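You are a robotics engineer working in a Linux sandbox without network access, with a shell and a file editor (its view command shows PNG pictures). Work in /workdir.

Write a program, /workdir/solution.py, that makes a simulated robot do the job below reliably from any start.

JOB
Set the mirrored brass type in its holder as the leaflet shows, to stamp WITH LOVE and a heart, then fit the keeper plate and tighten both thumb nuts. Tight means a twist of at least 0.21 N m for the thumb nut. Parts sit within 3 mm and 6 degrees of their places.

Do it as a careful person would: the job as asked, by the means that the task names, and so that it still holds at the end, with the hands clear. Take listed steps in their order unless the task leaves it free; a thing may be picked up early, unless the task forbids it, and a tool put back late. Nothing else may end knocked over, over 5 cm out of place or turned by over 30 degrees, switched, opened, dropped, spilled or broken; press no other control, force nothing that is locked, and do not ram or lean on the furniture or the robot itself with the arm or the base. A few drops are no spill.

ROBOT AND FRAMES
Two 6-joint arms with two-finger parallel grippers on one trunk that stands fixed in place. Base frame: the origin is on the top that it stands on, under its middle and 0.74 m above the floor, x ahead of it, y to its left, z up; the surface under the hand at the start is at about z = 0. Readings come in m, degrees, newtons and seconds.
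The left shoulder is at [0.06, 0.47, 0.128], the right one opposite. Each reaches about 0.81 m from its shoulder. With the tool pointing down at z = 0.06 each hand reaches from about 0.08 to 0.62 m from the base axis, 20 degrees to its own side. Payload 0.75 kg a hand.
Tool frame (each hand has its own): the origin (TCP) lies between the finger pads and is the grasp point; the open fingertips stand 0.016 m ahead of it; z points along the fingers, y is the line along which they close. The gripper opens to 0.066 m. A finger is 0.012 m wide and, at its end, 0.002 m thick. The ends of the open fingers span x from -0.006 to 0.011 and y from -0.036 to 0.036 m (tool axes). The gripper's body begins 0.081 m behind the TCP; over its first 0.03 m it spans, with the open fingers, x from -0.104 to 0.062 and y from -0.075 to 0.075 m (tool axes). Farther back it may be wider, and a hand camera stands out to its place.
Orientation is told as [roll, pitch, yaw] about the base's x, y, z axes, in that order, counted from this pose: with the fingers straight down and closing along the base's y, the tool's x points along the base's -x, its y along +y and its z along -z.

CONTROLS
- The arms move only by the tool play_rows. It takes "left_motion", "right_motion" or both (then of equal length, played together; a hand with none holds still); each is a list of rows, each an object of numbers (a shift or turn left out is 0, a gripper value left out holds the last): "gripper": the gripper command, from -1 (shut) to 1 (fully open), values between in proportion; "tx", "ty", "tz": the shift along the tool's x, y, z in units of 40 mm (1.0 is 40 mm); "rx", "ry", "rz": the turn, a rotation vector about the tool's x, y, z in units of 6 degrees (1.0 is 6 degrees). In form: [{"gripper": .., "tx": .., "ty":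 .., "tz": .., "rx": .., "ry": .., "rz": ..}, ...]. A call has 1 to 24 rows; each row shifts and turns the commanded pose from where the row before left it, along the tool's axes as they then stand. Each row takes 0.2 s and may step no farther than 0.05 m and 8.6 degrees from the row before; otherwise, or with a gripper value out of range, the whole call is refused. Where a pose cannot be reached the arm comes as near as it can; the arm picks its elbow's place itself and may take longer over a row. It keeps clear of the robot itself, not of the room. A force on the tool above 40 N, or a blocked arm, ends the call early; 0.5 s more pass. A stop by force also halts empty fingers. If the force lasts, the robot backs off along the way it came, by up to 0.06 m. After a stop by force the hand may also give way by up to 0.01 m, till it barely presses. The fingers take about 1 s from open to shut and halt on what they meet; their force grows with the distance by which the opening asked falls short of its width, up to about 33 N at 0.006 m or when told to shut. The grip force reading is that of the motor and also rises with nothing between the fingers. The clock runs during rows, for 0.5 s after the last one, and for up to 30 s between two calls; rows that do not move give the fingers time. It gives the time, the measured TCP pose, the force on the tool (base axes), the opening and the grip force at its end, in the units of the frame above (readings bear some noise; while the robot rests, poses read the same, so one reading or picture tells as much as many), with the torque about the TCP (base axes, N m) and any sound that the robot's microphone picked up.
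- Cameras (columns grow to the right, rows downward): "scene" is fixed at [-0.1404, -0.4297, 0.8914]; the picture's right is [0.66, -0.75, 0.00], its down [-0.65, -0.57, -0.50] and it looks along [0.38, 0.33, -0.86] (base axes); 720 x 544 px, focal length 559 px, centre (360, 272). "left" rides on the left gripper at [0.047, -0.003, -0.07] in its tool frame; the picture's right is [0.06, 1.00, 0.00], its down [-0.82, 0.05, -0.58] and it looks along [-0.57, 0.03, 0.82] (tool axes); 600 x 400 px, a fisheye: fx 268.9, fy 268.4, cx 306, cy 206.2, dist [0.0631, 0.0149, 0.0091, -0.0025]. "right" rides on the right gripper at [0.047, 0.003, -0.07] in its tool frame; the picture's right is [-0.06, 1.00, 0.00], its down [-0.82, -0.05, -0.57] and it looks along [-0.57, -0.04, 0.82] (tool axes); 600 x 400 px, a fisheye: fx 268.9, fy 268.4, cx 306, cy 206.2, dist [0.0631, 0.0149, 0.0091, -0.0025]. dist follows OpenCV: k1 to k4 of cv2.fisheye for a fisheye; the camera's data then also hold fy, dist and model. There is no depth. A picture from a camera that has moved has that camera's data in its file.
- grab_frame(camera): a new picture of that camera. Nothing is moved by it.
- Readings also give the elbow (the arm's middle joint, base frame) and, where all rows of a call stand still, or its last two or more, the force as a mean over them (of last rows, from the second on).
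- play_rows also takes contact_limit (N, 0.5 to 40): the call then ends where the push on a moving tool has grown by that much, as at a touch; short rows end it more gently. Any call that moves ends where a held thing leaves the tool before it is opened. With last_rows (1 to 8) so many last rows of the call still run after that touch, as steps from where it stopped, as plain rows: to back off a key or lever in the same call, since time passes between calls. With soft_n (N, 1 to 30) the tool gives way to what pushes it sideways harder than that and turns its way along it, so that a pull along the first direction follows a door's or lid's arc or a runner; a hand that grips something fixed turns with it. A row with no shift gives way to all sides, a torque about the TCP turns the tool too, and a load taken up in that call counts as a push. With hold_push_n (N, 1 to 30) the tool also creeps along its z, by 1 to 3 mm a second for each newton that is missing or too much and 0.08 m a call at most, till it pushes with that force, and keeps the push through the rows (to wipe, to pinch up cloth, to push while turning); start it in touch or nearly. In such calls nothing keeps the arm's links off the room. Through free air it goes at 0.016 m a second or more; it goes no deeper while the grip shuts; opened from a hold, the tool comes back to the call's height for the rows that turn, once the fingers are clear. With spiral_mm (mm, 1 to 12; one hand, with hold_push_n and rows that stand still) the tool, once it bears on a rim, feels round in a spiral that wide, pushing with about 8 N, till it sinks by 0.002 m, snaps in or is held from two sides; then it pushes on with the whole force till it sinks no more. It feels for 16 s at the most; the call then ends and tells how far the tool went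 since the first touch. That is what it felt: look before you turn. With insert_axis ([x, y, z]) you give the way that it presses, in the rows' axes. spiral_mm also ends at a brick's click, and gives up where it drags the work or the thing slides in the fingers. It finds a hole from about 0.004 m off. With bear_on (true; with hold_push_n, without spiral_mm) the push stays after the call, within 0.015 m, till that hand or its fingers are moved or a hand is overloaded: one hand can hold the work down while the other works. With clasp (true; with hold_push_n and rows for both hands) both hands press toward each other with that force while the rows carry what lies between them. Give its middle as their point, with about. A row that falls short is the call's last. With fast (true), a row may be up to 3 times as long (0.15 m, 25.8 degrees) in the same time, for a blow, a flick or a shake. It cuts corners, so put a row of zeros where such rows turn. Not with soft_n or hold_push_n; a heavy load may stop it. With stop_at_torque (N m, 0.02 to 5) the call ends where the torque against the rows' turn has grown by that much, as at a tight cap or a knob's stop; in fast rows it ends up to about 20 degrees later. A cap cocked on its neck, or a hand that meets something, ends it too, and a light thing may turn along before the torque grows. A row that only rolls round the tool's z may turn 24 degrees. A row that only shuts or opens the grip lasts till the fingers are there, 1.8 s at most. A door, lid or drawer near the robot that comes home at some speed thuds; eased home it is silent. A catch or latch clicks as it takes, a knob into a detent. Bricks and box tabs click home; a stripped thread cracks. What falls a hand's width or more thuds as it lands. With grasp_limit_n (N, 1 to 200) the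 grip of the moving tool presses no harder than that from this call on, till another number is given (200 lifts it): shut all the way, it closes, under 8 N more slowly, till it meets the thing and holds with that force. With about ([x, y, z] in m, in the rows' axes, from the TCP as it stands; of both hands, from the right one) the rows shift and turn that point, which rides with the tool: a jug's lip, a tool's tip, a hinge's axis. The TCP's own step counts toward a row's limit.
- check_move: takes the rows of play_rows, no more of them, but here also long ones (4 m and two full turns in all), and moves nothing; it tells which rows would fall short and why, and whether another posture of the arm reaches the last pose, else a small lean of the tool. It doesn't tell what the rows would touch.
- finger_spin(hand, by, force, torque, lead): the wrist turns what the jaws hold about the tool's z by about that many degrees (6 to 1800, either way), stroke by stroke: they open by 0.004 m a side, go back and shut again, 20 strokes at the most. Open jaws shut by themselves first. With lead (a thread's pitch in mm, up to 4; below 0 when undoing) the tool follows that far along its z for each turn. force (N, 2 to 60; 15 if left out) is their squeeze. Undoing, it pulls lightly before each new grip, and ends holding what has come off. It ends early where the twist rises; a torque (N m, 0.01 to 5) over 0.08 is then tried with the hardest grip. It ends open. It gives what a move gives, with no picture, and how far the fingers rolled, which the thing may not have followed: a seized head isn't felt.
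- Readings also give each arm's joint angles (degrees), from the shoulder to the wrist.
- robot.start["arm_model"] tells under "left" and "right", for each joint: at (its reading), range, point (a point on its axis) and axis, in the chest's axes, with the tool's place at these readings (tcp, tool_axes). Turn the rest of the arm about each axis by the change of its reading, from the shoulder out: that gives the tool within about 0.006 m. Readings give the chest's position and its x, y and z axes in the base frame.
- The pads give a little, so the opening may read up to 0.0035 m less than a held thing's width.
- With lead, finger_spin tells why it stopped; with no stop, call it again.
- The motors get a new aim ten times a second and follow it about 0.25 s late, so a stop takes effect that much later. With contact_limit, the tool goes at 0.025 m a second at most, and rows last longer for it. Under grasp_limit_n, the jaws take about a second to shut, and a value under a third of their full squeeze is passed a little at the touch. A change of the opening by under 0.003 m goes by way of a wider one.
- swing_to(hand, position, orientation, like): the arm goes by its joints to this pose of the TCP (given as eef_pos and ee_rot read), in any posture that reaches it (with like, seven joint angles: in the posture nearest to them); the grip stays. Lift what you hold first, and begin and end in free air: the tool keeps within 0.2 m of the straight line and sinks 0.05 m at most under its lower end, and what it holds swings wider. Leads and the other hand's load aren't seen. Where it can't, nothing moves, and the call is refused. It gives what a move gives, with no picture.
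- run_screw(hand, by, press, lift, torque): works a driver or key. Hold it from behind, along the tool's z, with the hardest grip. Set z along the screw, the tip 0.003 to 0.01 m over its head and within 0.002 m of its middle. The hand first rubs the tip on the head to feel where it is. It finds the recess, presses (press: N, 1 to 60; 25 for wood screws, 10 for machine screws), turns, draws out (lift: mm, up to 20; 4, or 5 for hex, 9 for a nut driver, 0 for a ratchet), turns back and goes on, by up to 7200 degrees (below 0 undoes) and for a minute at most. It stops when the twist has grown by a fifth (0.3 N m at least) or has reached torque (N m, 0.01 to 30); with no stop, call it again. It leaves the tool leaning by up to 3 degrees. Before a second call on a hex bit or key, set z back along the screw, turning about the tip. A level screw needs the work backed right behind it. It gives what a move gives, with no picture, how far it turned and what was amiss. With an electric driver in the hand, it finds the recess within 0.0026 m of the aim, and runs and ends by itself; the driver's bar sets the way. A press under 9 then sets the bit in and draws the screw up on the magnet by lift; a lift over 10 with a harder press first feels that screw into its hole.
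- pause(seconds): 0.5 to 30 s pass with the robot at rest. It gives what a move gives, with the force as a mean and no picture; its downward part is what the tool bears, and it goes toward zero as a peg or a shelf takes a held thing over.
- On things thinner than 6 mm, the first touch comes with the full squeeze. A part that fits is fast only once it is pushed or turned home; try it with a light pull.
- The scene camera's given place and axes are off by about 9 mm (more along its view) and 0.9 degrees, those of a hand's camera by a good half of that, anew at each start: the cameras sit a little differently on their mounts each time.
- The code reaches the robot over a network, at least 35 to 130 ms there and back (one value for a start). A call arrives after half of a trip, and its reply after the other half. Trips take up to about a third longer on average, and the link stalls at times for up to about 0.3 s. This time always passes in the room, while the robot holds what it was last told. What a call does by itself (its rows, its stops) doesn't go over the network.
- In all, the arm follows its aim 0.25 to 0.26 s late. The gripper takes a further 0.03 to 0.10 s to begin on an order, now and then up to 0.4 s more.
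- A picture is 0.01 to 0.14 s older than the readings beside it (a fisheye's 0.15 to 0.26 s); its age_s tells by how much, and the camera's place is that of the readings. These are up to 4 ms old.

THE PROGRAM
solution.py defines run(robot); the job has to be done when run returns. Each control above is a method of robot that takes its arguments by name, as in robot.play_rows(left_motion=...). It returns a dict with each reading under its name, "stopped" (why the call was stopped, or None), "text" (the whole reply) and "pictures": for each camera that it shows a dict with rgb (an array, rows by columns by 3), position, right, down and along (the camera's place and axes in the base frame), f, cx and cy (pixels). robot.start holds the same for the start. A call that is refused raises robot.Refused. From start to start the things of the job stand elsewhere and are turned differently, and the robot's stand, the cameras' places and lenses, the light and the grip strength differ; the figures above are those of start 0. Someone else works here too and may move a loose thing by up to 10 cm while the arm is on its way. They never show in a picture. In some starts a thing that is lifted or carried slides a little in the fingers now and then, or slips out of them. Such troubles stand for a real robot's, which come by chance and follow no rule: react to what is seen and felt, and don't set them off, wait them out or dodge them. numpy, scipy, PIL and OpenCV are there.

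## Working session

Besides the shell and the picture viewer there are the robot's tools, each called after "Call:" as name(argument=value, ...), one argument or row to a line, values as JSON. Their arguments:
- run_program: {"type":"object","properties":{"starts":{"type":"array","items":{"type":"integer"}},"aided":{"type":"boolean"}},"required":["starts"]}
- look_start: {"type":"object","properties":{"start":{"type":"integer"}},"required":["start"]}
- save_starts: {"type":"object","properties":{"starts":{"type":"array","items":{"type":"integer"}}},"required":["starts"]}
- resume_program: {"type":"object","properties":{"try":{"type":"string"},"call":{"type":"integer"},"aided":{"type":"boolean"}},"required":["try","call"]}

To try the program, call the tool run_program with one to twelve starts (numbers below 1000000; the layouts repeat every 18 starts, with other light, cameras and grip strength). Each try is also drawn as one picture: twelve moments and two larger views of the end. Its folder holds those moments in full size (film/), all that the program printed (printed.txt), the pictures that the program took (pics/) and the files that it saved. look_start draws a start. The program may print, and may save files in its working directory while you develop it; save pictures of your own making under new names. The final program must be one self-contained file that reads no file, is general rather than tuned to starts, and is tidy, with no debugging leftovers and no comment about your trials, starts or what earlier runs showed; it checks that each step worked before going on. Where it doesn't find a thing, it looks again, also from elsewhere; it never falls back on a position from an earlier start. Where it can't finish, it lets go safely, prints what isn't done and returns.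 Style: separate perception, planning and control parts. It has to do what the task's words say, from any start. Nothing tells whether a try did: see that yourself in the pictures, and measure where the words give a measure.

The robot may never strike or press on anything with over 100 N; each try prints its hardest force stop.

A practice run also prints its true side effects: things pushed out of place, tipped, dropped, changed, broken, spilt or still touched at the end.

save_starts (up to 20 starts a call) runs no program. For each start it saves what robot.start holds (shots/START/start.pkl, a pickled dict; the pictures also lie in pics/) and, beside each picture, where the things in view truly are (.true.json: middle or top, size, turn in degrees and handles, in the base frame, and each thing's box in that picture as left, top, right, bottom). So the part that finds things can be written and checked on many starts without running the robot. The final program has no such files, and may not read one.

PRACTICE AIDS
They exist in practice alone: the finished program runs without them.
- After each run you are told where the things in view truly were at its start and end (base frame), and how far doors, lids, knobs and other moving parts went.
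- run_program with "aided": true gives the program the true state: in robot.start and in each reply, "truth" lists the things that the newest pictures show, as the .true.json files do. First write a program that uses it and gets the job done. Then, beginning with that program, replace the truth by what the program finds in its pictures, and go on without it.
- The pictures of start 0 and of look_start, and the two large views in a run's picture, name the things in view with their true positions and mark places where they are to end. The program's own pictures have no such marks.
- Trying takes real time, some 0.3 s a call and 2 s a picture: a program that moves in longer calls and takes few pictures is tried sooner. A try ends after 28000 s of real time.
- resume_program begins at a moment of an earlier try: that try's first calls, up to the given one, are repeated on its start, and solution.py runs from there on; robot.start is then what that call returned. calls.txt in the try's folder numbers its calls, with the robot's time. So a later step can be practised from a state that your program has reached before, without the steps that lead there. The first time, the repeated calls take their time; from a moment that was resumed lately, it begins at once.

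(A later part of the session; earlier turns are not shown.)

```bash
cd /workdir; cat src/a_geometry.py src/b_models.py src/c_vision.py
```

```text
"""Set mirrored brass type in its holder, fit the keeper plate and tighten both thumb nuts.

The file has five parts: geometry, the models of the things, perception, planning and control;
the job itself follows at the end. Lengths are in metres, angles in radians, poses are 4x4
matrices. The world frame has the table top at z = 0 and lies close to the robot's base frame.
"""
import copy
import functools
import itertools
import math

import cv2
import numpy as np

MM = 1e-3
DEG = math.pi / 180
UP = np.array([0.0, 0.0, 1.0])


class Setback(Exception):
    """A step did not work as planned."""


# ======================================================================================
# Geometry
# ======================================================================================

def rot_x(angle):
    c, s = math.cos(angle), math.sin(angle)
    return np.array([[1, 0, 0], [0, c, -s], [0, s, c]])


def rot_y(angle):
    c, s = math.cos(angle), math.sin(angle)
    return np.array([[c, 0, s], [0, 1, 0], [-s, 0, c]])


def rot_z(angle):
    c, s = math.cos(angle), math.sin(angle)
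    return np.array([[c, -s, 0], [s, c, 0], [0, 0, 1]])


def rotation(vector):
    return cv2.Rodrigues(np.asarray(vector, float))[0]


def rotation_vector(matrix):
    return cv2.Rodrigues(np.ascontiguousarray(matrix[:3, :3]))[0].ravel()


def pose(matrix=None, place=(0, 0, 0)):
    result = np.eye(4)
    if matrix is not None:
        result[:3, :3] = matrix
    result[:3, 3] = place
    return result


def shift(x, y, z):
    return pose(None, (x, y, z))


def raised(frame, height):
    return shift(0, 0, height) @ frame


def inverse(frame):
    return pose(frame[:3, :3].T, -frame[:3, :3].T @ frame[:3, 3])


def apply(frame, points):
    return np.asarray(points) @ frame[:3, :3].T + frame[:3, 3]


def step_pose(step):
    """The pose that a small step (shift, rotation vector) stands for."""
    return pose(rotation(step[3:6]), step[:3])


def step_between(first, second):
    """The step, in the axes of the first pose, that leads to the second."""
    change = inverse(first) @ second
    return np.concatenate([change[:3, 3], rotation_vector(change)])


def adjoint(frame):
    """Matrix that carries a small step from the axes of a frame to those of its parent."""
    matrix, (x, y, z) = frame[:3, :3], frame[:3, 3]
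    result = np.zeros((6, 6))
    result[:3, :3] = result[3:, 3:] = matrix
    result[:3, 3:] = np.array([[0, -z, y], [z, 0, -x], [-y, x, 0]]) @ matrix
    return result


def cross(a, b):
    return a[..., [1, 2, 0]] * b[..., [2, 0, 1]] - a[..., [2, 0, 1]] * b[..., [1, 2, 0]]


def length(vectors):
    return np.sqrt((np.asarray(vectors) ** 2).sum(-1))


def unit(vectors):
    return vectors / (length(vectors)[..., None] + 1e-12)


def wrap(angle):
    return (angle + math.pi) % (2 * math.pi) - math.pi


def heading(vector):
    return math.atan2(vector[1], vector[0])


def tilt_of(vector):
    """Angle between a unit vector and the vertical."""
    return math.acos(np.clip(vector[2], -1, 1))


def stiffness(*spreads):
    """Information matrix of independent values with these standard deviations."""
    return np.diag(1 / np.concatenate([np.atleast_1d(s) for s in spreads]) ** 2)


TOOL_DOWN = np.diag([-1.0, 1.0, -1.0])


def tool_pose(place, yaw=0.0, pitch=0.0, roll=0.0):
    """A tool pose from the angles in which the robot tells orientations."""
    return pose(rot_z(yaw) @ rot_y(pitch) @ rot_x(roll) @ TOOL_DOWN, place)


class Linkage:
    """The six-joint arm as its motors see it: waist, shoulder, elbow and a spherical wrist."""

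    def __init__(self, start, hand):
        model = start["arm_model"][hand]
        chest = pose(np.array(start["chest axes"]).T, start["chest position"])
        points, tcp = apply(chest, model["point"]), apply(chest, model["tcp"])
        self.shoulder = points[1]
        self.links = length(np.diff([points[1], points[3], points[5], tcp], axis=0))
        self.limits = np.array(model["range"])[[0, 1, 3, 4, 5, 6]] * DEG
        self.limits[1] += 11.2 * DEG  # the upper arm is cranked by this angle
        self.limits[2] = 19 * DEG, 160 * DEG
        self.limits[4, 0] = 18 * DEG  # keeps the wrist out of its singular posture

    def chain(self, joints):
        """Tool pose, and a point and the direction of each joint's axis."""
        waist = rot_z(joints[0])
        elbow = self.shoulder + self.links[0] * (waist @ rot_y(joints[1]))[:, 2]
        forearm = waist @ rot_y(joints[1] + joints[2]) @ rot_z(joints[3])
        wrist = elbow + self.links[1] * forearm[:, 2]
        tool = forearm @ rot_y(joints[4]) @ rot_z(joints[5])
        points = np.array([self.shoulder, self.shoulder, elbow, wrist, wrist, wrist])
        axes = np.array([UP, waist[:, 1], waist[:, 1], forearm[:, 2], forearm[:, 1], tool[:, 2]])
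        return pose(tool, wrist + self.links[2] * tool[:, 2]), points, axes

    def forward(self, joints):
        return self.chain(joints)[0]

    def jacobian(self, joints):
        """Step of the tool, in its own axes, for a turn of each joint."""
        tool, points, axes = self.chain(joints)
        return np.hstack([cross(axes, tool[:3, 3] - points) @ tool[:3, :3], axes @ tool[:3, :3]]).T

    def solve(self, tool):
        """Joint angles for a tool pose; beyond the reach the arm is given as nearly stretched."""
        upper, fore, hand = self.links
        offset = tool[:3, 3] - hand * tool[:3, 2] - self.shoulder
        waist = heading(offset)
        cosine = (offset @ offset - upper ** 2 - fore ** 2) / (2 * upper * fore)
        elbow = math.acos(min(0.975, max(-1.0, cosine)))
        lift = (math.atan2(math.hypot(offset[0], offset[1]), offset[2])
                - math.atan2(fore * math.sin(elbow), upper + fore * math.cos(elbow)))
        wrist = (rot_z(waist) @ rot_y(lift + elbow)).T @ tool[:3, :3]
        return np.array([waist, lift, elbow, heading(wrist[:, 2]), tilt_of(wrist[:, 2]),
                         math.atan2(wrist[2, 1], -wrist[2, 0])])

    def margin(self, joints):
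        """Angle that is left to the nearest joint limit."""
        return float(np.minimum(joints - self.limits[:, 0], self.limits[:, 1] - joints).min())


# ======================================================================================
# Models of the things
# ======================================================================================

GLYPH_TOP = 34 * MM  # height of a letter's face over the underside of its block
CORNERS = np.array(list(itertools.product((False, True), repeat=3)))


def box(half_x, half_y, bottom, top, x=0.0, y=0.0):
    """Lower and upper corner of a box whose measures are given in millimetres."""
    return np.array([[x - half_x, y - half_y, bottom], [x + half_x, y + half_y, top]]) * MM


def frame_boxes(half_x, half_y, inner_x, inner_y, bottom, top):
    """Four boxes round a rectangular opening."""
    sides = [box((half_x - inner_x) / 2, half_y, bottom, top, x=s * (half_x + inner_x) / 2)
             for s in (-1, 1)]
    ends = [box(inner_x, (half_y - inner_y) / 2, bottom, top, y=s * (half_y + inner_y) / 2)
            for s in (-1, 1)]
    return sides + ends


def box_distance(points, boxes):
    """Distance of each point from each box (the last axis); negative inside."""
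    points = np.asarray(points)[..., None, :]
    beyond = np.maximum(boxes[:, 0] - points, points - boxes[:, 1])
    return length(np.maximum(beyond, 0)) + np.minimum(beyond.max(-1), 0)


WOOD = np.array([186.0, 170.0, 136.0])  # the colour of the table


def warmth(colours):
    """High on wood and brass, low on steel and on the black keeper."""
    return (colours[..., 0] - colours[..., 2]) / (colours.sum(-1) + 30)


def redness(colours):
    """High on wood, low on the green mats."""
    return (colours[..., 0] - colours[..., 1]) / (colours.sum(-1) + 30)


def colourfulness(colours):
    """High on wood, brass and the mats, low on steel and on the black keeper."""
    return np.maximum(warmth(colours), -0.02 - redness(colours))


def yellowness(colours):
    """Zero on the table, and far higher on brass than on anything else."""
    return np.log((0.3 * colours[..., 0] + 0.7 * colours[..., 1] + 12) / (colours[..., 2] + 12)) - 0.235


def brightness(colours):
    return np.log(colours.mean(-1) + 30)


class Shape:
    """A thing made of boxes, with points along its edges.

    The cue is a measure of colour that rises where a ray leaves the thing's outline. Sides of
    steel mirror the table, so that only the edges of upper faces serve for a fine fit. A black
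    top does not count as part of the outline.
    """

    def __init__(self, boxes, spacing, cue, mirrors=True, black_top=False):
        self.boxes, self.cue, self.mirrors, self.black_top = np.array(boxes), cue, mirrors, black_top
        self.height = self.boxes[:, 1, 2].max()
        self.solid = self.boxes.copy()
        self.solid[-1, 1, 2] = GLYPH_TOP if black_top else self.solid[-1, 1, 2]
        points, tangents, upper = [], [], []
        for corners in self.boxes:
            for axis, first, second in itertools.product(range(3), (0, 1), (0, 1)):
                size = corners[1, axis] - corners[0, axis]
                count = round(size / np.broadcast_to(spacing, 3)[axis])
                share = np.empty((count, 3))
                share[:, axis] = (np.arange(count) + 0.5) / max(count, 1)
                share[:, (axis + 1) % 3], share[:, (axis + 2) % 3] = first, second
                points.append(corners[0] + share * (corners[1] - corners[0]))
                tangents.append(np.tile(np.eye(3)[axis], (count, 1)))
                upper.append(share[:, 2] == 1)
        self.points, self.tangents = np.vstack(points), np.vstack(tangents)
        self.upper = np.concatenate(upper)

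    def corners(self, grow=0.0):
        """The eight corners of each box; every second one is an upper corner."""
        return np.where(CORNERS, self.boxes[:, 1:] + grow, self.boxes[:, :1] - grow)

    def cast(self, origin, rays):
        """Distance at which each ray meets the thing (inf if never) and the face that it meets.

        A face is told by its axis, or by 3 if it is the black top.
        """
        spans = (self.boxes - origin) / (rays[:, None, None] + 1e-12)
        entries = np.minimum(spans[:, :, 0], spans[:, :, 1])
        enter, leave = entries.max(-1), np.maximum(spans[:, :, 0], spans[:, :, 1]).min(-1)
        enter = np.where((enter < leave) & (enter > 0), enter, np.inf)
        index, first = np.arange(len(rays)), enter.argmin(1)
        far, face = enter[index, first], entries[index, first].argmax(-1)
        if self.black_top:
            face[(face == 2) & (first == len(self.boxes) - 1) & (rays[:, 2] < 0)] = 3
        return far, face

    def outline(self, picture, where, fine):
        """The edges to be seen: points, pixels, outward normals and which are on the outline."""
        view = inverse(picture.camera) @ where
        eye = inverse(view)[:3, 3]
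        pixels = picture.lens.project(apply(view, self.points))
        along = picture.lens.project(apply(view, self.points + 1e-4 * self.tangents)) - pixels
        keep = np.flatnonzero(picture.shows(pixels) & (length(along) > 0.02)
                              & (self.upper | (not (fine and self.mirrors))))
        offsets = self.points[keep] - eye
        keep = keep[self.cast(eye, unit(offsets))[0] > length(offsets) - 2e-4]
        pixels, normals = pixels[keep], unit(along[keep])[:, ::-1] * [-1, 1]
        (far_a, face_a), (far_b, face_b) = (
            self.cast(eye, picture.lens.rays(pixels + s * normals) @ view[:3, :3]) for s in (1, -1))
        hit_a, hit_b = np.isfinite(far_a) & (face_a < 3), np.isfinite(far_b) & (face_b < 3)
        normals[hit_a & ~hit_b] *= -1
        jump = np.abs(np.where(hit_a, far_a, 0) - np.where(hit_b, far_b, 0)) > 4 * MM
        edge = (hit_a ^ hit_b) | (hit_a & hit_b & ((face_a != face_b) | jump))
        return self.points[keep][edge], pixels[edge], normals[edge], (hit_a ^ hit_b)[edge]


# The board, the keeper and the holder have their length along y and their underside at z = 0.
BOARD = box(120, 310, 0, 8)
MATS = Shape([box(82.5, 67.5, 8.29, 8.3, x=-22.5, y=s * 232.5) for s in (-1, 1)], 8 * MM, redness)
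KEEPER = Shape(frame_boxes(21, 127.6, 9, 73, 0, 5), 6 * MM, colourfulness)
HOLDER = Shape([box(27.7, 134.8, 0, 13.3)] + frame_boxes(22, 128.1, 11.8, 73.4, 13.3, 21.7), 8 * MM, warmth)
# To find the holder again, without and with the keeper on it, its short ends are given more weight.
OPEN_HOLDER, CLOSED_HOLDER = (Shape([*HOLDER.boxes, *keeper], np.array([2.5, 8, 8]) * MM, warmth)
                              for keeper in ([], frame_boxes(21, 127.6, 9, 73, 21.7, 27)))
RESTS = [box(33, 6, 8, 20, x=20, y=s * 88) for s in (-1, 1)]
STUDS = [box(3, 3, 22, 38, y=s * 112) for s in (-1, 1)]
HOLDER_HEIGHTS, KEEPER_HEIGHTS = (8 * MM, 3 * MM), (20 * MM, 7 * MM)  # at which they may lie
SLOT_HALF, WINDOW_HALF, STUD_OFFSET = 73 * MM, 9 * MM, 112 * MM
SLOT_FLOOR, RAIL_TOP, KEEPER_TOP, STUD_TOP = 14 * MM, 22 * MM, 27 * MM, 38 * MM
# The leaflet stands on its lower edge, which runs along y, and leans away from the robot.
LEAFLET = Shape([box(0.1, 210, 0, 297)], 10 * MM, warmth, mirrors=False)
LEAFLET_LEAN = pose(rot_y(27 * DEG))

# A block has its axes like the holder's when it is set; it is a foot with a narrower shank.
FOOT_HALF, SHANK_HALF, BLOCK_HALF, FOOT_TOP = 10 * MM, 8 * MM, 7 * MM, 7 * MM
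LETTER, BLANK = (Shape([box(9.85, 6.88, 0, 7.2), box(7.85, 6.88, 7.2, top)], 2 * MM,
                       lambda colours: -0.15 * yellowness(colours), False, top > 30)
                 for top in (30.7, 25.7))
ROW = ["W", "I", "T", "H", "blank", "L", "O", "V", "E", "heart"]  # from right to left
SYMMETRIC = {"I", "H", "O", "S", "N", "blank"}
PITCH = 14.3 * MM
NUT = Shape([box(14, 6, 0, 13), box(6, 14, 0, 13), box(10.5, 10.5, 0, 13)], 5 * MM, colourfulness)
NUT_RADIUS, NUT_BORE, COLLAR_RADIUS, COLLAR_TOP = 13.7 * MM, 3.3 * MM, 8 * MM, 3 * MM
# Points on the rims of the nut, which stands on a collar: angle, radius, height, and which way their face looks.
NUT_RIMS = np.array([(k * 360 / count * DEG, *rim) for count, *rim in (
    (36, NUT_RADIUS, NUT.height, 1), (36, NUT_RADIUS, COLLAR_TOP, -1), (24, COLLAR_RADIUS, 0, -1),
    (12, NUT_BORE, NUT.height, 1), (12, NUT_BORE, 0, -1)) for k in range(count)])
THREAD, THREAD_LENGTH = 1 * MM, 6 * MM  # the pitch, and how high over the keeper a nut takes the thread


def arc(x, y, half_x, half_y, first, last):
    angles = np.linspace(first, last, 16) * DEG
    return list(zip(x + half_x * np.cos(angles), y + half_y * np.sin(angles)))


# The middle lines of the letters as they print, in millimetres.
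STROKES = {
    "W": [[(-4.9, 6), (-2.7, -6), (0, 5.5), (2.7, -6), (4.9, 6)]],
    "I": [[(0, -6), (0, 6)]],
    "T": [[(0, -6), (0, 5)], [(-4.2, 5.2), (4.2, 5.2)]],
    "H": [[(-3.9, -6), (-3.9, 6)], [(3.9, -6), (3.9, 6)], [(-3.9, 0.1), (3.9, 0.1)]],
    "L": [[(-3.3, 6), (-3.3, -5.2), (3.6, -5.2)]],
< truncated lines 352-363 >
...it, and points along its rim."""

    CELL = 0.4 * MM

    def __init__(self, name):
        fine = np.zeros((164, 164), np.uint8)
        lines = [np.round(np.array(line) * 10 + 81.5).astype(np.int32) for line in STROKES[name]]
        cv2.polylines(fine, lines, False, 1, 24)
        if name == "heart":
            cv2.fillPoly(fine, lines, 1)
        fine[:22] = fine[-22:] = 0
        soft = cv2.GaussianBlur(fine.astype(np.float32), None, 5)
        self.image = cv2.resize(soft, (41, 41), interpolation=cv2.INTER_AREA)[4:-4, 4:-4]
        rim = np.vstack(cv2.findContours(fine, cv2.RETR_LIST, cv2.CHAIN_APPROX_NONE)[0])[::12, 0, ::-1]
        slope = np.stack(np.gradient(soft), -1)[rim[:, 0], rim[:, 1]]
        self.points = np.column_stack([(rim - 81.5) * 0.1 * MM, np.full(len(rim), GLYPH_TOP)])
        self.normals = np.column_stack([-unit(slope), np.zeros(len(rim))])


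GLYPHS = {name: Glyph(name) for name in STROKES}

# Straight edges of a finger in the tool frame; y counts outward from the finger's tip.
FINGER_EDGES = np.array([[(-21.8, 5.6, -40), (-1.4, 0, 16)], [(-1.4, 0, 16), (8.4, 0, 16)],
                         [(8.4, 1.9, 16), (15.6, 17.5, -20)]]) * MM
FINGER_COVER = np.array([(-37, 9, -80), (-2.4, -1, 17), (9.5, -1, 17), (9.5, 3, 17), (18, 19, -18),
                         (21, 21, -27), (21, 45, -31), (14, 70, -65)]) * MM


def finger_points():
    """Points on the skin of a finger; y counts outward from its tip."""
    points = []
    for z in 16, 12.5, 9, 5, 0, -6, -13, -20, -27, -32, -42, -55:
        back = 16 - z
        far, near = -1.4 - 0.364 * back, min(8.4 + 0.2 * back, 20)
        inner, outer = 0.1 * back, np.interp(back, (0, 36, 43, 48), (1.9, 17.5, 22, 42))
        points += [(x, y, z) for x in np.linspace(far, near, 4) for y in (inner, outer)]
        points += [(x, y, z) for x in (far, near) for y in np.linspace(inner, outer, 4)[1:3] if back > 10]
    return np.array(points) * MM


FINGER = finger_points()
# Balls (middle and radius) that hold the two cameras, the rail and the motor of the gripper.
PALM = np.array([(x, y, z, 12) for x, z in ((53, -72), (53, -95), (35, -72)) for y in (-10, 10)]
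                + [(x, y, z, 15) for x, z in ((-92, -103), (-92, -125), (-65, -100)) for y in (-12, 12)]
                + [(0, y, -98, 22) for y in (-60, -30, 0, 30, 60)]
                + [(0, 0, z, 42) for z in (-130, -165, -200)]) * MM
POST_FOOT = [box(50, 28, 0, 50), box(28, 50, 0, 50), box(38, 38, 0, 100)]
POST, POST_LEAN = [box(26, 26, 0, 700)], pose(rot_y(-16 * DEG), (0, 0, 0.08))
ARM_FOOT = [box(102, 45, 0, 22), box(45, 102, 0, 22), box(78, 78, 0, 22), box(62, 62, 0, 150),
            box(60, 60, 0, 80, x=-140)]


# ======================================================================================
# Perception: pictures and edges
# ======================================================================================

class Lens:
    """A fisheye lens."""

    def __init__(self, data):
        self.focal = np.array([data["f"], data["fy"]])
        self.centre = np.array([data["cx"], data["cy"]])
        self.dist = data["dist"]
        self.angles = np.linspace(0, 1.5, 600)
        self.radii = self.bend(self.angles)

    def bend(self, angle):
        square, (k1, k2, k3, k4) = angle * angle, self.dist
        return angle * (1 + square * (k1 + square * (k2 + square * (k3 + square * k4))))

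    def project(self, points):
        radius = np.hypot(points[..., 0], points[..., 1]) + 1e-12
        scale = self.bend(np.minimum(np.arctan2(radius, points[..., 2]), 1.5)) / radius
        return self.centre + self.focal * points[..., :2] * scale[..., None]

    def rays(self, pixels):
        flat = (pixels - self.centre) / self.focal
        radius = length(flat)[..., None] + 1e-12
        angle = np.interp(radius, self.radii, self.angles)
        return np.concatenate([flat * np.sin(angle) / radius, np.cos(angle)], -1)


class Picture:
    """A hand camera's picture, with the state of the arm in which it was taken."""

    def __init__(self, rgb, eye, joints, opening):
        self.rgb, self.eye, self.lens = np.ascontiguousarray(rgb), eye, eye.lens
        self.joints, self.opening = joints, opening
        self.camera = eye.camera(joints)
        self.clear = np.ones(rgb.shape[:2], np.uint8)
        self.light = np.percentile(rgb[20:200:8, 60:540:8].mean(-1), 70)

    def cover_fingers(self):
        """Marks what the fingers and the rim of the lens hide."""
        self.clear[:] = 0
        cv2.circle(self.clear, tuple(int(v) for v in self.lens.centre), 325, 1, -1)
        self.clear[:4] = self.clear[-4:] = self.clear[:, :4] = self.clear[:, -4:] = 0
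        share = np.linspace(0, 1, 5)[:, None, None]
        rim = (FINGER_COVER[:-1] * (1 - share) + FINGER_COVER[1:] * share).swapaxes(0, 1)
        for side in (-1, 1):
            points = (rim.reshape(-1, 3) + [0, self.opening / 2, 0]) * [1, side, 1]
            pixels = self.lens.project(apply(inverse(self.eye.mount), points))
            corner = [[self.lens.centre[0] + side * 600, 600], [pixels[0, 0], 600]]
            cv2.fillPoly(self.clear, [np.round(np.vstack([pixels, corner])).astype(np.int32)], 0)

    def without(self, things):
        """A copy of the picture in which these things are covered."""
        picture = copy.copy(self)
        picture.clear = self.clear.copy()
        for thing in things:
            for corners in self.project(apply(thing.pose, thing.shape.corners(0.8 * MM))):
                cv2.fillConvexPoly(picture.clear, cv2.convexHull(np.round(corners).astype(np.int32)), 0)
        return picture

    def grain(self):
        """How clearly an edge passes near each pixel, as a vector that has twice the angle of its normal."""
        image = cv2.GaussianBlur(self.rgb.astype(np.float32), None, 0.7)
        across, down = cv2.Sobel(image, -1, 1, 0), cv2.Sobel(image, -1, 0, 1)
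        grain = np.dstack([(across ** 2 - down ** 2).mean(-1), (2 * across * down).mean(-1)])
        return cv2.GaussianBlur(grain / (length(grain)[..., None] + SOFT ** 2), None, 1)

    def project(self, points):
        return self.lens.project((points - self.camera[:3, 3]) @ self.camera[:3, :3])

    def rays(self, pixels):
        return self.lens.rays(pixels) @ self.camera[:3, :3].T

    def shows(self, pixels):
        height, width = self.clear.shape
        return self.clear[np.clip(pixels[..., 1] + 0.5, 0, height - 1).astype(int),
                          np.clip(pixels[..., 0] + 0.5, 0, width - 1).astype(int)] > 0

    def sample(self, pixels):
        """Colours, without the camera's cast, at a two-dimensional array of pixels."""
        return cv2.remap(self.rgb, pixels.astype(np.float32), None, cv2.INTER_LINEAR,
                         borderMode=cv2.BORDER_REPLICATE) * self.eye.balance


SOFT=25
def peaks(steps, values):
    """Place and height of the highest inner peak of each row; the height is 0 without a peak."""
    rows, best = np.arange(len(values)), values[:, 1:-1].argmax(1) + 1
    before, top, after = (values[rows, best + k] for k in (-1, 0, 1))
    fine = np.clip(0.5 * (before - after) / np.minimum(before - 2 * top + after, -1e-9), -1, 1)
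    return (steps[best] + fine * (steps[1] - steps[0]),
            np.where((top >= before) & (top >= after), top, 0))


def seek_edges(picture, pixels, normals, reach, cue):
    """Looks along each normal for an edge: its offset in pixels and whether one was found."""
    steps = np.arange(-reach - 1.5, reach + 1.6, 0.5)
    lines = pixels[:, None] + steps[:, None] * normals[:, None]
    along = 1.2 * normals[:, None, ::-1] * [1, -1]
    colours = (picture.sample(lines - along) + picture.sample(lines)
               + picture.sample(lines + along)) / 3
    change, steps = length(colours[:, 4:] - colours[:, :-4]), steps[2:-2]
    if cue is None:
        offsets, strength = peaks(steps, change)
        return offsets, strength > 12
    value = cue(colours)
    rough, rise = peaks(steps, (value[:, 4:] - value[:, :-4]) * (1 - 0.3 * (steps / reach) ** 2))
    offsets, strength = peaks(steps, change * (np.abs(steps - rough[:, None]) < 1.6))
    return np.where(strength > 0, offsets, rough), rise > 0.025


class Marks:
    """Edge points of a thing, each with the plane through the camera in which it was seen."""

    def __init__(self, picture, points, pixels, normals, reach, cue, weight=1.0):
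        self.picture, self.sought = picture, len(points)
        self.points, self.planes, self.weight = points, points, weight
        if len(points):
            offsets, found = seek_edges(picture, pixels, normals, reach, cue)
            pixels = pixels + offsets[:, None] * normals
            found &= picture.shows(pixels)
            pixels, along = pixels[found], normals[found, ::-1] * [1, -1]
            self.points = points[found]
            self.planes = unit(cross(picture.lens.rays(pixels), picture.lens.rays(pixels + along)))

    def errors(self, where):
        """Misses in pixels, and how they change with a step of the thing in its own axes."""
        view = inverse(self.picture.camera) @ where
        seen = apply(view, self.points)
        planes = self.planes * (self.picture.lens.focal[0] / length(seen))[:, None]
        own = planes @ view[:3, :3]
        return (planes * seen).sum(1), np.hstack([own, cross(self.points, own)])

    def equations(self, where, scale):
        """Robustly weighted normal equations for a step of the thing."""
        errors, slopes = self.errors(where)
        weighted = slopes.T * (self.weight / (1 + (errors / scale) ** 2) ** 2 / scale ** 2)
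        return weighted @ slopes, weighted @ errors

    def hits(self, where, within=1.0):
        return int((np.abs(self.errors(where)[0]) < within).sum())


def mark_shape(picture, shape, where, reach):
    """Seeks the outline of a shape, and its inner edges too once the pose is nearly right."""
    points, pixels, normals, outer = shape.outline(picture, where, reach <= 3 or shape is MATS)
    marks = [Marks(picture, points[outer], pixels[outer], normals[outer], reach, shape.cue)]
    if reach <= 3 and not outer.all():
        marks.append(Marks(picture, points[~outer], pixels[~outer], normals[~outer], 2.5, None, 0.5))
    return marks


def fit_edges(mark, where, reaches, trust):
    """Moves a thing onto its edges; gives its pose and the share of the edge points that fit.

    mark(pose, reach) gives the Marks; trust is the information matrix of the first pose.
    """
    first, marks = where, []
    for reach in reaches:
        marks = mark(where, reach)
        for _ in range(4):
            matrix, vector = trust.copy(), trust @ step_between(first, where)
            for group in marks:
                more = group.equations(where, max(reach / 4, 0.6))
                matrix, vector = matrix + more[0], vector + more[1]
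            where = where @ step_pose(-np.linalg.solve(matrix, vector))
    return where, sum(m.hits(where) for m in marks) / max(sum(m.sought for m in marks), 20)


def fit_shape(pictures, shape, where, reaches, trust):
    return fit_edges(lambda now, reach: [m for p in pictures for m in mark_shape(p, shape, now, reach)],
                     where, reaches, trust)


def ground_grid(x_range, y_range, height, cell):
    xs, ys = (np.arange(*span, cell, dtype=np.float32) for span in (x_range, y_range))
    return np.stack(np.broadcast_arrays(xs[:, None], ys[None], np.float32(height)), -1)


# ======================================================================================
# Perception: where the hands truly are
# ======================================================================================

class Eye:
    """The true pose of a hand and of its camera as a function of the joint readings.

    The unknowns are a step of the arm's foot, an offset of each joint, a step of the tool
    on the wrist and the camera's mount on the tool.
    """

    TRUST = stiffness([3 * MM] * 3, [0.7 * DEG] * 3, [3 * DEG] * 6, [1.5 * MM] * 3, [0.3 * DEG] * 3)

    def __init__(self, linkage, data, tool):
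        self.linkage, self.lens = linkage, Lens(data)
        axes = np.array([data["right"], data["down"], data["along"]]).T
        self.mount = inverse(tool) @ pose(rotation(rotation_vector(axes)), data["position"])
        self.foot = pose(None, linkage.shoulder)
        self.balance = np.ones(3, np.float32)  # the gains that take out the camera's colour cast
        self.set(np.zeros(18))

    def set(self, values):
        self.values, self.offsets = values, values[6:12]
        self.base = self.foot @ step_pose(values[:6]) @ inverse(self.foot)
        self.flange = step_pose(values[12:])

    def tool(self, joints):
        return self.base @ self.linkage.forward(joints + self.offsets) @ self.flange

    def camera(self, joints):
        return self.tool(joints) @ self.mount

    def joints(self, tool):
        """The joint readings at which the tool truly has this pose."""
        return self.linkage.solve(inverse(self.base) @ tool @ inverse(self.flange)) - self.offsets

    def slopes(self, joints):
        """Step of the camera, in its own axes, for a change of each unknown."""
        to_camera = adjoint(inverse(self.mount))
        return np.hstack([adjoint(inverse(self.camera(joints)) @ self.foot),
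                          to_camera @ self.linkage.jacobian(joints + self.offsets), to_camera])

    def fit_balance(self, pictures):
        """Finds the colour cast from pictures that mostly show the table."""
        colours = np.vstack([picture.rgb[20:180:8, 60:540:8].reshape(-1, 3) for picture in pictures]) + 1.0
        self.balance = np.float32(WOOD / WOOD[1] / np.median(colours / colours[:, 1:2], 0))

    def fit_mount(self, pictures):
        """Finds the camera's place on the tool from the outline of the fingers."""
        def mark(tool, reach):
            marks = []
            for picture, side in itertools.product(pictures, (-1, 1)):
                edges = (FINGER_EDGES + [0, picture.opening / 2, 0]) * [1, side, 1]
                shares = np.linspace(0.1, 0.88, 10), np.linspace(0.25, 0.75, 4), np.linspace(0.1, 0.88, 10)
                points, ahead = (np.vstack([a + (s[:, None] + more) * (b - a) for (a, b), s in zip(edges, shares)])
                                 for more in (0, 0.01))
                pixels = picture.project(apply(tool, points))
                normals = unit(picture.project(apply(tool, ahead)) - pixels)[:, ::-1] * [side, -side]
                marks.append(Marks(picture, points, pixels, normals, reach,
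                                   lambda colours: 0.1 * brightness(colours)))
            return marks

        for picture in pictures:
            picture.camera, picture.clear[:] = np.eye(4), 1
        tool, share = fit_edges(mark, inverse(self.mount), (36, 24, 12, 5, 3),
                                stiffness([5 * MM] * 3, [0.3 * DEG] * 3))
        self.mount = inverse(tool)
        return share
```

```bash
cd /workdir; cat src/d_calibrate.py; sed -n 1,200p src/e_things.py
```

```text
def footprint(boxes, yaw, cell, half, grow=0.0):
    """Top view of boxes as a 0/1 picture whose rows run along x, centred on the origin."""
    rows, columns = (round(h / cell) for h in half)
    canvas = np.zeros((2 * rows + 1, 2 * columns + 1), np.float32)
    for low, high in boxes:
        low, high = low[:2] - grow, high[:2] + grow
        corners = np.array([low, (low[0], high[1]), high, (high[0], low[1])]) @ rot_z(yaw)[:2, :2].T
        corners = (corners / cell + [rows, columns])[:, ::-1]
        cv2.fillConvexPoly(canvas, np.round(corners * 16).astype(np.int32), 1.0, shift=4)
    return canvas


def match_footprint(votes, grid, boxes, yaws, half, band):
    """Best planar pose of a footprint on a map that is positive on the thing, negative off it."""
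    cell, best = float(grid[1, 0, 0] - grid[0, 0, 0]), (-np.inf, None)
    for yaw in yaws:
        inner = footprint(boxes, yaw, cell, half)
        template = 2 * inner - footprint(boxes, yaw, cell, half, band)
        scores = cv2.matchTemplate(votes, template / np.abs(template).sum(), cv2.TM_CCORR)
        row, column = np.unravel_index(scores.argmax(), scores.shape)
        if scores[row, column] > best[0]:
            x, y, _ = grid[row + inner.shape[0] // 2, column + inner.shape[1] // 2]
            best = float(scores[row, column]), pose(rot_z(yaw), (x, y, 0))
    return best


def vote_map(pictures, grid, judge):
    """Mean of a judgement of colours, from -1 to 1, over the pictures that show each grid point."""
    total, count = 0, 0
    for picture in pictures:
        pixels = picture.project(grid)
        shown = picture.shows(pixels)
        total, count = total + judge(picture.sample(pixels)) * shown, count + shown
    return (total / np.maximum(count, 1)).astype(np.float32)


def green_vote(colours):
    return np.clip((-0.07 - redness(colours)) / 0.02, -1, 1)


def grey_vote(colours):
    return np.minimum(np.clip((0.05 - warmth(colours)) / 0.02, -1, 1), -green_vote(colours))


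def mark_mats(picture):
    """Finds the mats in a picture whose camera pose is still rough: their pose and Marks."""
    grid = ground_grid((0.0, 0.5), (-0.5, 0.5), 8 * MM, 5 * MM)
    _, board = match_footprint(vote_map([picture], grid, green_vote), grid, MATS.boxes,
                               np.arange(-6, 7, 3) * DEG, (0.15, 0.34), 20 * MM)
    board, share = fit_shape([picture], MATS, board, (24, 12, 5),
                             stiffness([20 * MM] * 3, [3 * DEG] * 3))
    marks = mark_shape(picture, MATS, board, 3)[0]
    return (board, marks) if share > 0.6 and marks.hits(board) >= 40 else None


def find_bar(pictures, shape, board, heights, skip=None, hints=()):
    """Finds the holder or the keeper, both long and grey, anywhere in front of the leaflet."""
    x, y, _ = board[:3, 3]
    grid = ground_grid((x - 0.36, x + 0.27), (y - 0.36, y + 0.36), heights[0] + 8 * MM, 4 * MM)
    votes = vote_map(pictures, grid, grey_vote)
    votes[(grid[..., 0] > x + 0.14) & (votes > 0)] = 0
    if skip is not None:
        votes[(np.abs(apply(inverse(skip), grid)[..., :2]) < HOLDER.boxes[0, 1, :2]).all(-1)] = -0.5
    score, where = match_footprint(votes, grid, shape.boxes, np.arange(-60, 61, 3) * DEG,
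                                   (0.14, 0.15), 8 * MM)
    starts = [raised(where, height) for height in heights if score > 0.25] + list(hints)
    trust = stiffness([8 * MM] * 3, [2 * DEG, 5 * DEG, 3 * DEG])
    where, share = max((fit_shape(pictures, shape, start, (14, 8, 4, 3), trust) for start in starts),
                       key=lambda fit: fit[1], default=(None, 0))
    log('  bar', round(score, 2), round(share, 2))
    return where if share > 0.35 else None


def adjust(eyes, poses, sightings, scales):
    """Fits the arms' unknowns and the poses of the things to all edges at once.

    poses maps names to poses, with "board" first; sightings are pairs of a name and Marks.
    Each picture may also stray a little from the arm's model.
    """
    pictures = list({id(m.picture): m.picture for _, m in sightings}.values())
    keys = [id(e) for e in eyes] + list(poses) + [id(p) for p in pictures]
    sizes = [18] * len(eyes) + [6] * (len(poses) + len(pictures))
    slot = {k: np.arange(end - size, end) for k, size, end in zip(keys, sizes, np.cumsum(sizes))}
    trust = np.zeros(sum(sizes))
    values = np.zeros(sum(sizes))
    for eye in eyes:
        trust[slot[id(eye)]], values[slot[id(eye)]] = np.diag(Eye.TRUST), eye.values
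    for picture in pictures:
        trust[slot[id(picture)]] = np.diag(stiffness([0.2 * MM] * 3, [0.04 * DEG] * 3))
    loose = np.diag(stiffness([0.1] * 3, [1.0] * 3)).copy()
    for name in poses:
        trust[slot[name]] = loose
    trust[slot["board"][2:5]] = 1e12  # the board lies flat on the table
    first = dict(poses)
    for scale in scales:
        matrix, vector = np.diag(trust), trust * values
        slopes = {}
        for picture in pictures:
            picture.camera = picture.eye.camera(picture.joints) @ step_pose(values[slot[id(picture)]])
            slopes[id(picture)] = np.hstack([picture.eye.slopes(picture.joints), np.eye(6)])
        for name, marks in sightings:
            picture = marks.picture
            local, pull = marks.equations(poses[name], scale)
            chain = np.hstack([np.eye(6), -adjoint(inverse(poses[name]) @ picture.camera)
                               @ slopes[id(picture)]])
            index = np.concatenate([slot[name], slot[id(picture.eye)], slot[id(picture)]])
            matrix[np.ix_(index, index)] += 0.2 * chain.T @ local @ chain
            vector[index] += 0.2 * chain.T @ pull
        values -= np.linalg.solve(matrix, vector)
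        for eye in eyes:
            eye.set(values[slot[id(eye)]].copy())
        for name in poses:
            poses[name] = first[name] @ step_pose(values[slot[name]])
    for picture in pictures:
        picture.camera = picture.eye.camera(picture.joints) @ step_pose(values[slot[id(picture)]])


def calibrate(eyes, pictures):
    """Calibrates both arms on the mats, the holder and the keeper; gives their poses, or None."""
    for eye in eyes:
        own = [p for p in pictures if p.eye is eye]
        if eye.fit_mount(own[:3]) < 0.6 and eye.fit_mount(own[3:6]) < 0.6:
            return None
        eye.fit_balance(own)
    for picture in pictures:
        picture.cover_fingers()
        picture.camera = picture.eye.camera(picture.joints)
    found = [f for f in map(mark_mats, pictures) if f]
    if any(sum(m.picture.eye is eye for _, m in found) < 3 for eye in eyes):
        return None
    poses = {"board": shift(*np.median([b[:2, 3] for b, _ in found], 0), 0)}
    adjust(eyes, poses, [("board", m) for _, m in found], (100, 50, 20, 8, 3, 1.5, 1))
    for picture in pictures:
        picture.camera = picture.eye.camera(picture.joints)
    clearest = [m.picture for _, m in found]
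    poses["holder"] = find_bar(clearest, HOLDER, poses["board"], HOLDER_HEIGHTS)
    if poses["holder"] is None:
        return None
    poses["keeper"] = find_bar(clearest, KEEPER, poses["board"], KEEPER_HEIGHTS, poses["holder"])
    if poses["keeper"] is None:
        return None
    shapes = {"board": MATS, "holder": HOLDER, "keeper": KEEPER}
    for reach in (6, 3, 3):
        sightings = [(name, marks) for picture in pictures for name, shape in shapes.items()
                     for marks in mark_shape(picture, shape, poses[name], reach)]
        adjust(eyes, poses, sightings, [max(reach / 4, 0.6)] * 3)
    return poses


# ======================================================================================
# Perception: blocks, nuts and the leaflet
# ======================================================================================

ON_TABLE = stiffness([6 * MM] * 2, 0.1 * MM, [0.1 * DEG] * 2, 10 * DEG)
LOOSELY = stiffness([5 * MM] * 2, 1.5 * MM, [6 * DEG] * 3)


class Thing:
    """A movable thing. A block's name is None till its letter has been read."""

    def __init__(self, shape, where, name=None):
        self.shape, self.pose, self.name = shape, where, name
        self.views = []  # pictures that show it where it now is
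        self.sure = False  # whether it has been told from close by
        self.confirmed = False  # whether a search has just found it where a single look had missed it

    @property
    def middle(self):
        return apply(self.pose, (0, 0, self.shape.height / 2))

    @property
    def standing(self):
        return tilt_of(self.pose[:3, 2]) < (7 if self.shape is NUT else 20) * DEG


def trust_about(where, trust, frame=None):
    """Carries an information matrix from a frame (by default the world's axes) to a thing."""
    change = adjoint(pose(where[:3, :3]) if frame is None else inverse(frame) @ where)
    return change.T @ trust @ change


def rest_poses(shape):
    """Poses in which a block rests with its middle over the origin.

    It may stand, stand on its head, lie flat or lie on its edge.
    """
    lean = math.atan2(FOOT_HALF - SHANK_HALF, shape.height - FOOT_TOP)
    poses = []
    for turn in np.eye(3), rot_x(180 * DEG), rot_z(90 * DEG) @ rot_x(90 * DEG), rot_y(90 * DEG + lean):
        middle, corners = turn[:, 2] * shape.height / 2, shape.corners() @ turn.T
        poses.append(pose(turn, (-middle[0], -middle[1], -corners[..., 2].min())))
    return poses


def brass_vote(colours):
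    """From -1 to 1; glare tells nothing."""
    vote = np.clip((yellowness(colours) - 0.36) / 0.14, -1, 1)
    return np.where(colours[..., 1] > 248, np.maximum(vote, 0), vote)


class Patch:
    """A square cut from a picture round a point, with cells of a fixed size at that point."""

    CELL = 1.2 * MM

    def __init__(self, picture, centre, half):
        self.picture, self.size = picture, 2 * round(half / self.CELL) + 1
        self.scale = picture.lens.focal[0] * self.CELL / length(centre - picture.camera[:3, 3])
        self.corner = picture.project(centre) - self.scale * (self.size // 2)
        self.indices = np.stack(np.meshgrid(*[np.arange(self.size)] * 2), -1)

    def cells(self, points):
        return (self.picture.project(points) - self.corner) / self.scale

    def draw(self, guesses, grow):
        """The silhouette of each guess (shape, pose): 1 on brass and 2 on a black top."""
        canvases = np.zeros((len(guesses), self.size, self.size), np.uint8)
        boxes = {shape: shape.corners(grow) for shape in (LETTER, BLANK)}
        corners = self.cells(np.array([apply(where, boxes[shape]) for shape, where in guesses]))
        corners = np.round(corners * 16).astype(np.int32)
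        for canvas, (foot, shank), (shape, where) in zip(canvases, corners, guesses):
            for group in foot, shank:
                cv2.fillConvexPoly(canvas, cv2.convexHull(group), 1, shift=4)
            if shape.black_top and (self.picture.camera[:3, 3] - where[:3, 3]) @ where[:3, 2] > shape.height:
                cv2.fillConvexPoly(canvas, shank[[1, 3, 7, 5]], 2, shift=4)
        return canvases

    def votes(self, others):
        """Votes for brass and for a letter's face; where other blocks are, nothing is told."""
        pixels = self.corner + self.scale * self.indices
        colours = self.picture.sample(pixels)
        yellow, light = yellowness(colours), colours.mean(-1)
        dark = np.minimum((0.5 - light / self.picture.light) / 0.12, (0.65 - yellow) / 0.15)
        dark = np.minimum(dark, -green_vote(colours))
        pale = np.minimum((0.2 - np.abs(yellow - 0.35)) / 0.06, 0.6)
        shown = self.picture.shows(pixels)
        if others:
            shown &= ~self.draw([(other.shape, other.pose) for other in others], 0.3 * MM).any(0)
        return [np.float32(vote * shown) for vote in (brass_vote(colours), np.clip(np.maximum(dark, pale), -1, 1))]


def cover_scores(picture, guesses, offsets, others):
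    """How well each guess (shape, pose), shifted by each offset, covers a block in the picture.

    The score is the area in square millimetres that agrees, less the area that does not and
    less the brass just outside the silhouette. A black top counts only along with brass.
    """
    centre = np.mean([apply(where, (0, 0, shape.height / 2)) for shape, where in guesses], 0)
    inner, outer = Patch(picture, centre, 26 * MM), Patch(picture, centre, 48 * MM)
    brass, face = outer.votes(others)
    places = inner.indices.reshape(-1, 2) + (outer.cells(centre + offsets) - inner.size // 2)[:, None]
    brass, face = (cv2.remap(v, places.astype(np.float32), None, cv2.INTER_LINEAR) for v in (brass, face))
    drawn = inner.draw(guesses, -0.5 * MM)
    ring = np.array([cv2.dilate(d, np.ones((5, 5), np.uint8)) for d in drawn]) * (drawn == 0) > 0
    body, top, beyond = (mask.reshape(len(guesses), -1).astype(np.float32) @ votes.T for mask, votes in
                         ((drawn == 1, brass), (drawn == 2, face), (ring, np.maximum(brass, 0))))
    return (body + np.minimum(top, 3 * np.maximum(body, 0)) - 1.5 * beyond) * (Patch.CELL / MM) ** 2


def best_views(pictures, point, count):
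    """The nearest pictures that show the surroundings of a point, from as many sides as may be."""
    around = point + np.vstack([np.eye(3), -np.eye(3)]) * 12 * MM
    views = [p for p in pictures if p.shows(p.project(around)).sum() >= 5]
    chosen = []
    while views and len(chosen) < count:
        def merit(picture):
            ray = picture.camera[:3, 3] - point
            alike = max((unit(ray) @ unit(c.camera[:3, 3] - point) for c in chosen), default=0)
            return length(ray) * (1 + max(alike, 0) ** 8)
        chosen.append(min(views, key=merit))
        views.remove(chosen[-1])
    return chosen


def mark_rim(picture, points, normals, where, reach, cue):
    """Seeks a flat rim that is given by points and their outward normals."""
    pixels = picture.project(apply(where, points))
    along = picture.project(apply(where, points + 1e-4 * cross(UP, normals))) - pixels
    keep = picture.shows(pixels) & ((picture.camera[:3, 3] - where[:3, 3]) @ where[:3, 2] > 0)
    return Marks(picture, points[keep], pixels[keep], unit(along[keep])[:, ::-1] * [-1, 1], reach, cue)


def mark_glyph(picture, name, where, reach):
    return mark_rim(picture, GLYPHS[name].points, GLYPHS[name].normals, where, reach,
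                    lambda colours: -0.1 * brightness(colours))


def fit_glyph(pictures, block):
    """Moves a standing block onto its letter alone; gives the share of the rim that fits."""
    block.pose, share = fit_edges(lambda where, reach: [mark_glyph(p, block.name, where, reach) for p in pictures],
                                  block.pose, (2.5, 2), trust_about(block.pose, ON_TABLE))
    return share


def fit_block(pictures, block, reaches, trust):
    """Moves a block onto its edges and its letter; gives the share of the edges that fit."""
    def mark(where, reach):
        marks = []
        for picture in pictures:
            points, pixels, normals, outer = block.shape.outline(picture, where, True)
            facing = unit(picture.camera[:3, 3] - block.middle) @ where[:3, 2]
            if block.name in GLYPHS and reach <= 3 and facing > 0.6:
                outer &= points[:, 2] < block.shape.height - 0.1 * MM
                marks.append(mark_glyph(picture, block.name, where, reach))
            marks.append(Marks(picture, points[outer], pixels[outer], normals[outer], reach, block.shape.cue))
        return marks

    block.pose, share = fit_edges(mark, block.pose, reaches, trust)
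    return share


def read_letter(pictures, where, quarters=(0, 1, 2, 3), names=GLYPHS):
    """Likeness of a block's face to each letter, and the block's pose if it were that letter."""
    steps = np.arange(-20, 21) * Glyph.CELL
    face = np.stack(np.broadcast_arrays(steps[:, None], steps[None], GLYPH_TOP), -1)
    best = {name: (-1.0, where) for name in names}
    for quarter, nudge in itertools.product(quarters, (-7, 0, 7)):
        turned = where @ pose(rot_z((90 * quarter + nudge) * DEG))
        scores, total = dict.fromkeys(names, 0), 0
        for picture in pictures:
            ray = apply(inverse(turned), picture.camera[:3, 3]) - face[20, 20]
            # Only the part of the letter's plane behind which the black plate is seen counts.
            middle = 16 + np.clip(ray[:2] / ray[2], -1, 1) * (GLYPH_TOP - LETTER.height) / Glyph.CELL
            (top, left), (bottom, right) = np.clip(np.round([middle - (15, 14), middle + (16, 15)]), 0, 33).astype(int)
            light = picture.sample(picture.project(apply(turned, face[top:bottom + 8, left:right + 8]))).mean(-1)
            weight = (unit(ray)[2] / length(ray)) ** 3
            total += weight
            for name in names:
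                scores[name] += weight * cv2.matchTemplate(light, GLYPHS[name].image[top:bottom, left:right],
                                                           cv2.TM_CCOEFF_NORMED)
        for name in names:
            if scores[name].max() / total > best[name][0]:
                offset = (np.array(np.unravel_index(scores[name].argmax(), (9, 9))) - 4) * Glyph.CELL
                best[name] = float(scores[name].max() / total), turned @ shift(*offset, 0)
    return best


def alike(first, second):
    """Whether two poses of a block are nearly the same, but for half a turn about its length."""
    step = inverse(first) @ second
    return length(step[:3, 3]) < 8 * MM and step[2, 2] > 0.9 and abs(step[0, 0]) > 0.9


def search_block(pictures, seed, ground, others):
    """The block that best explains the brass round a seed, and the mean area that it explains."""
    views = best_views(pictures, seed, 5)
    if not views:
```

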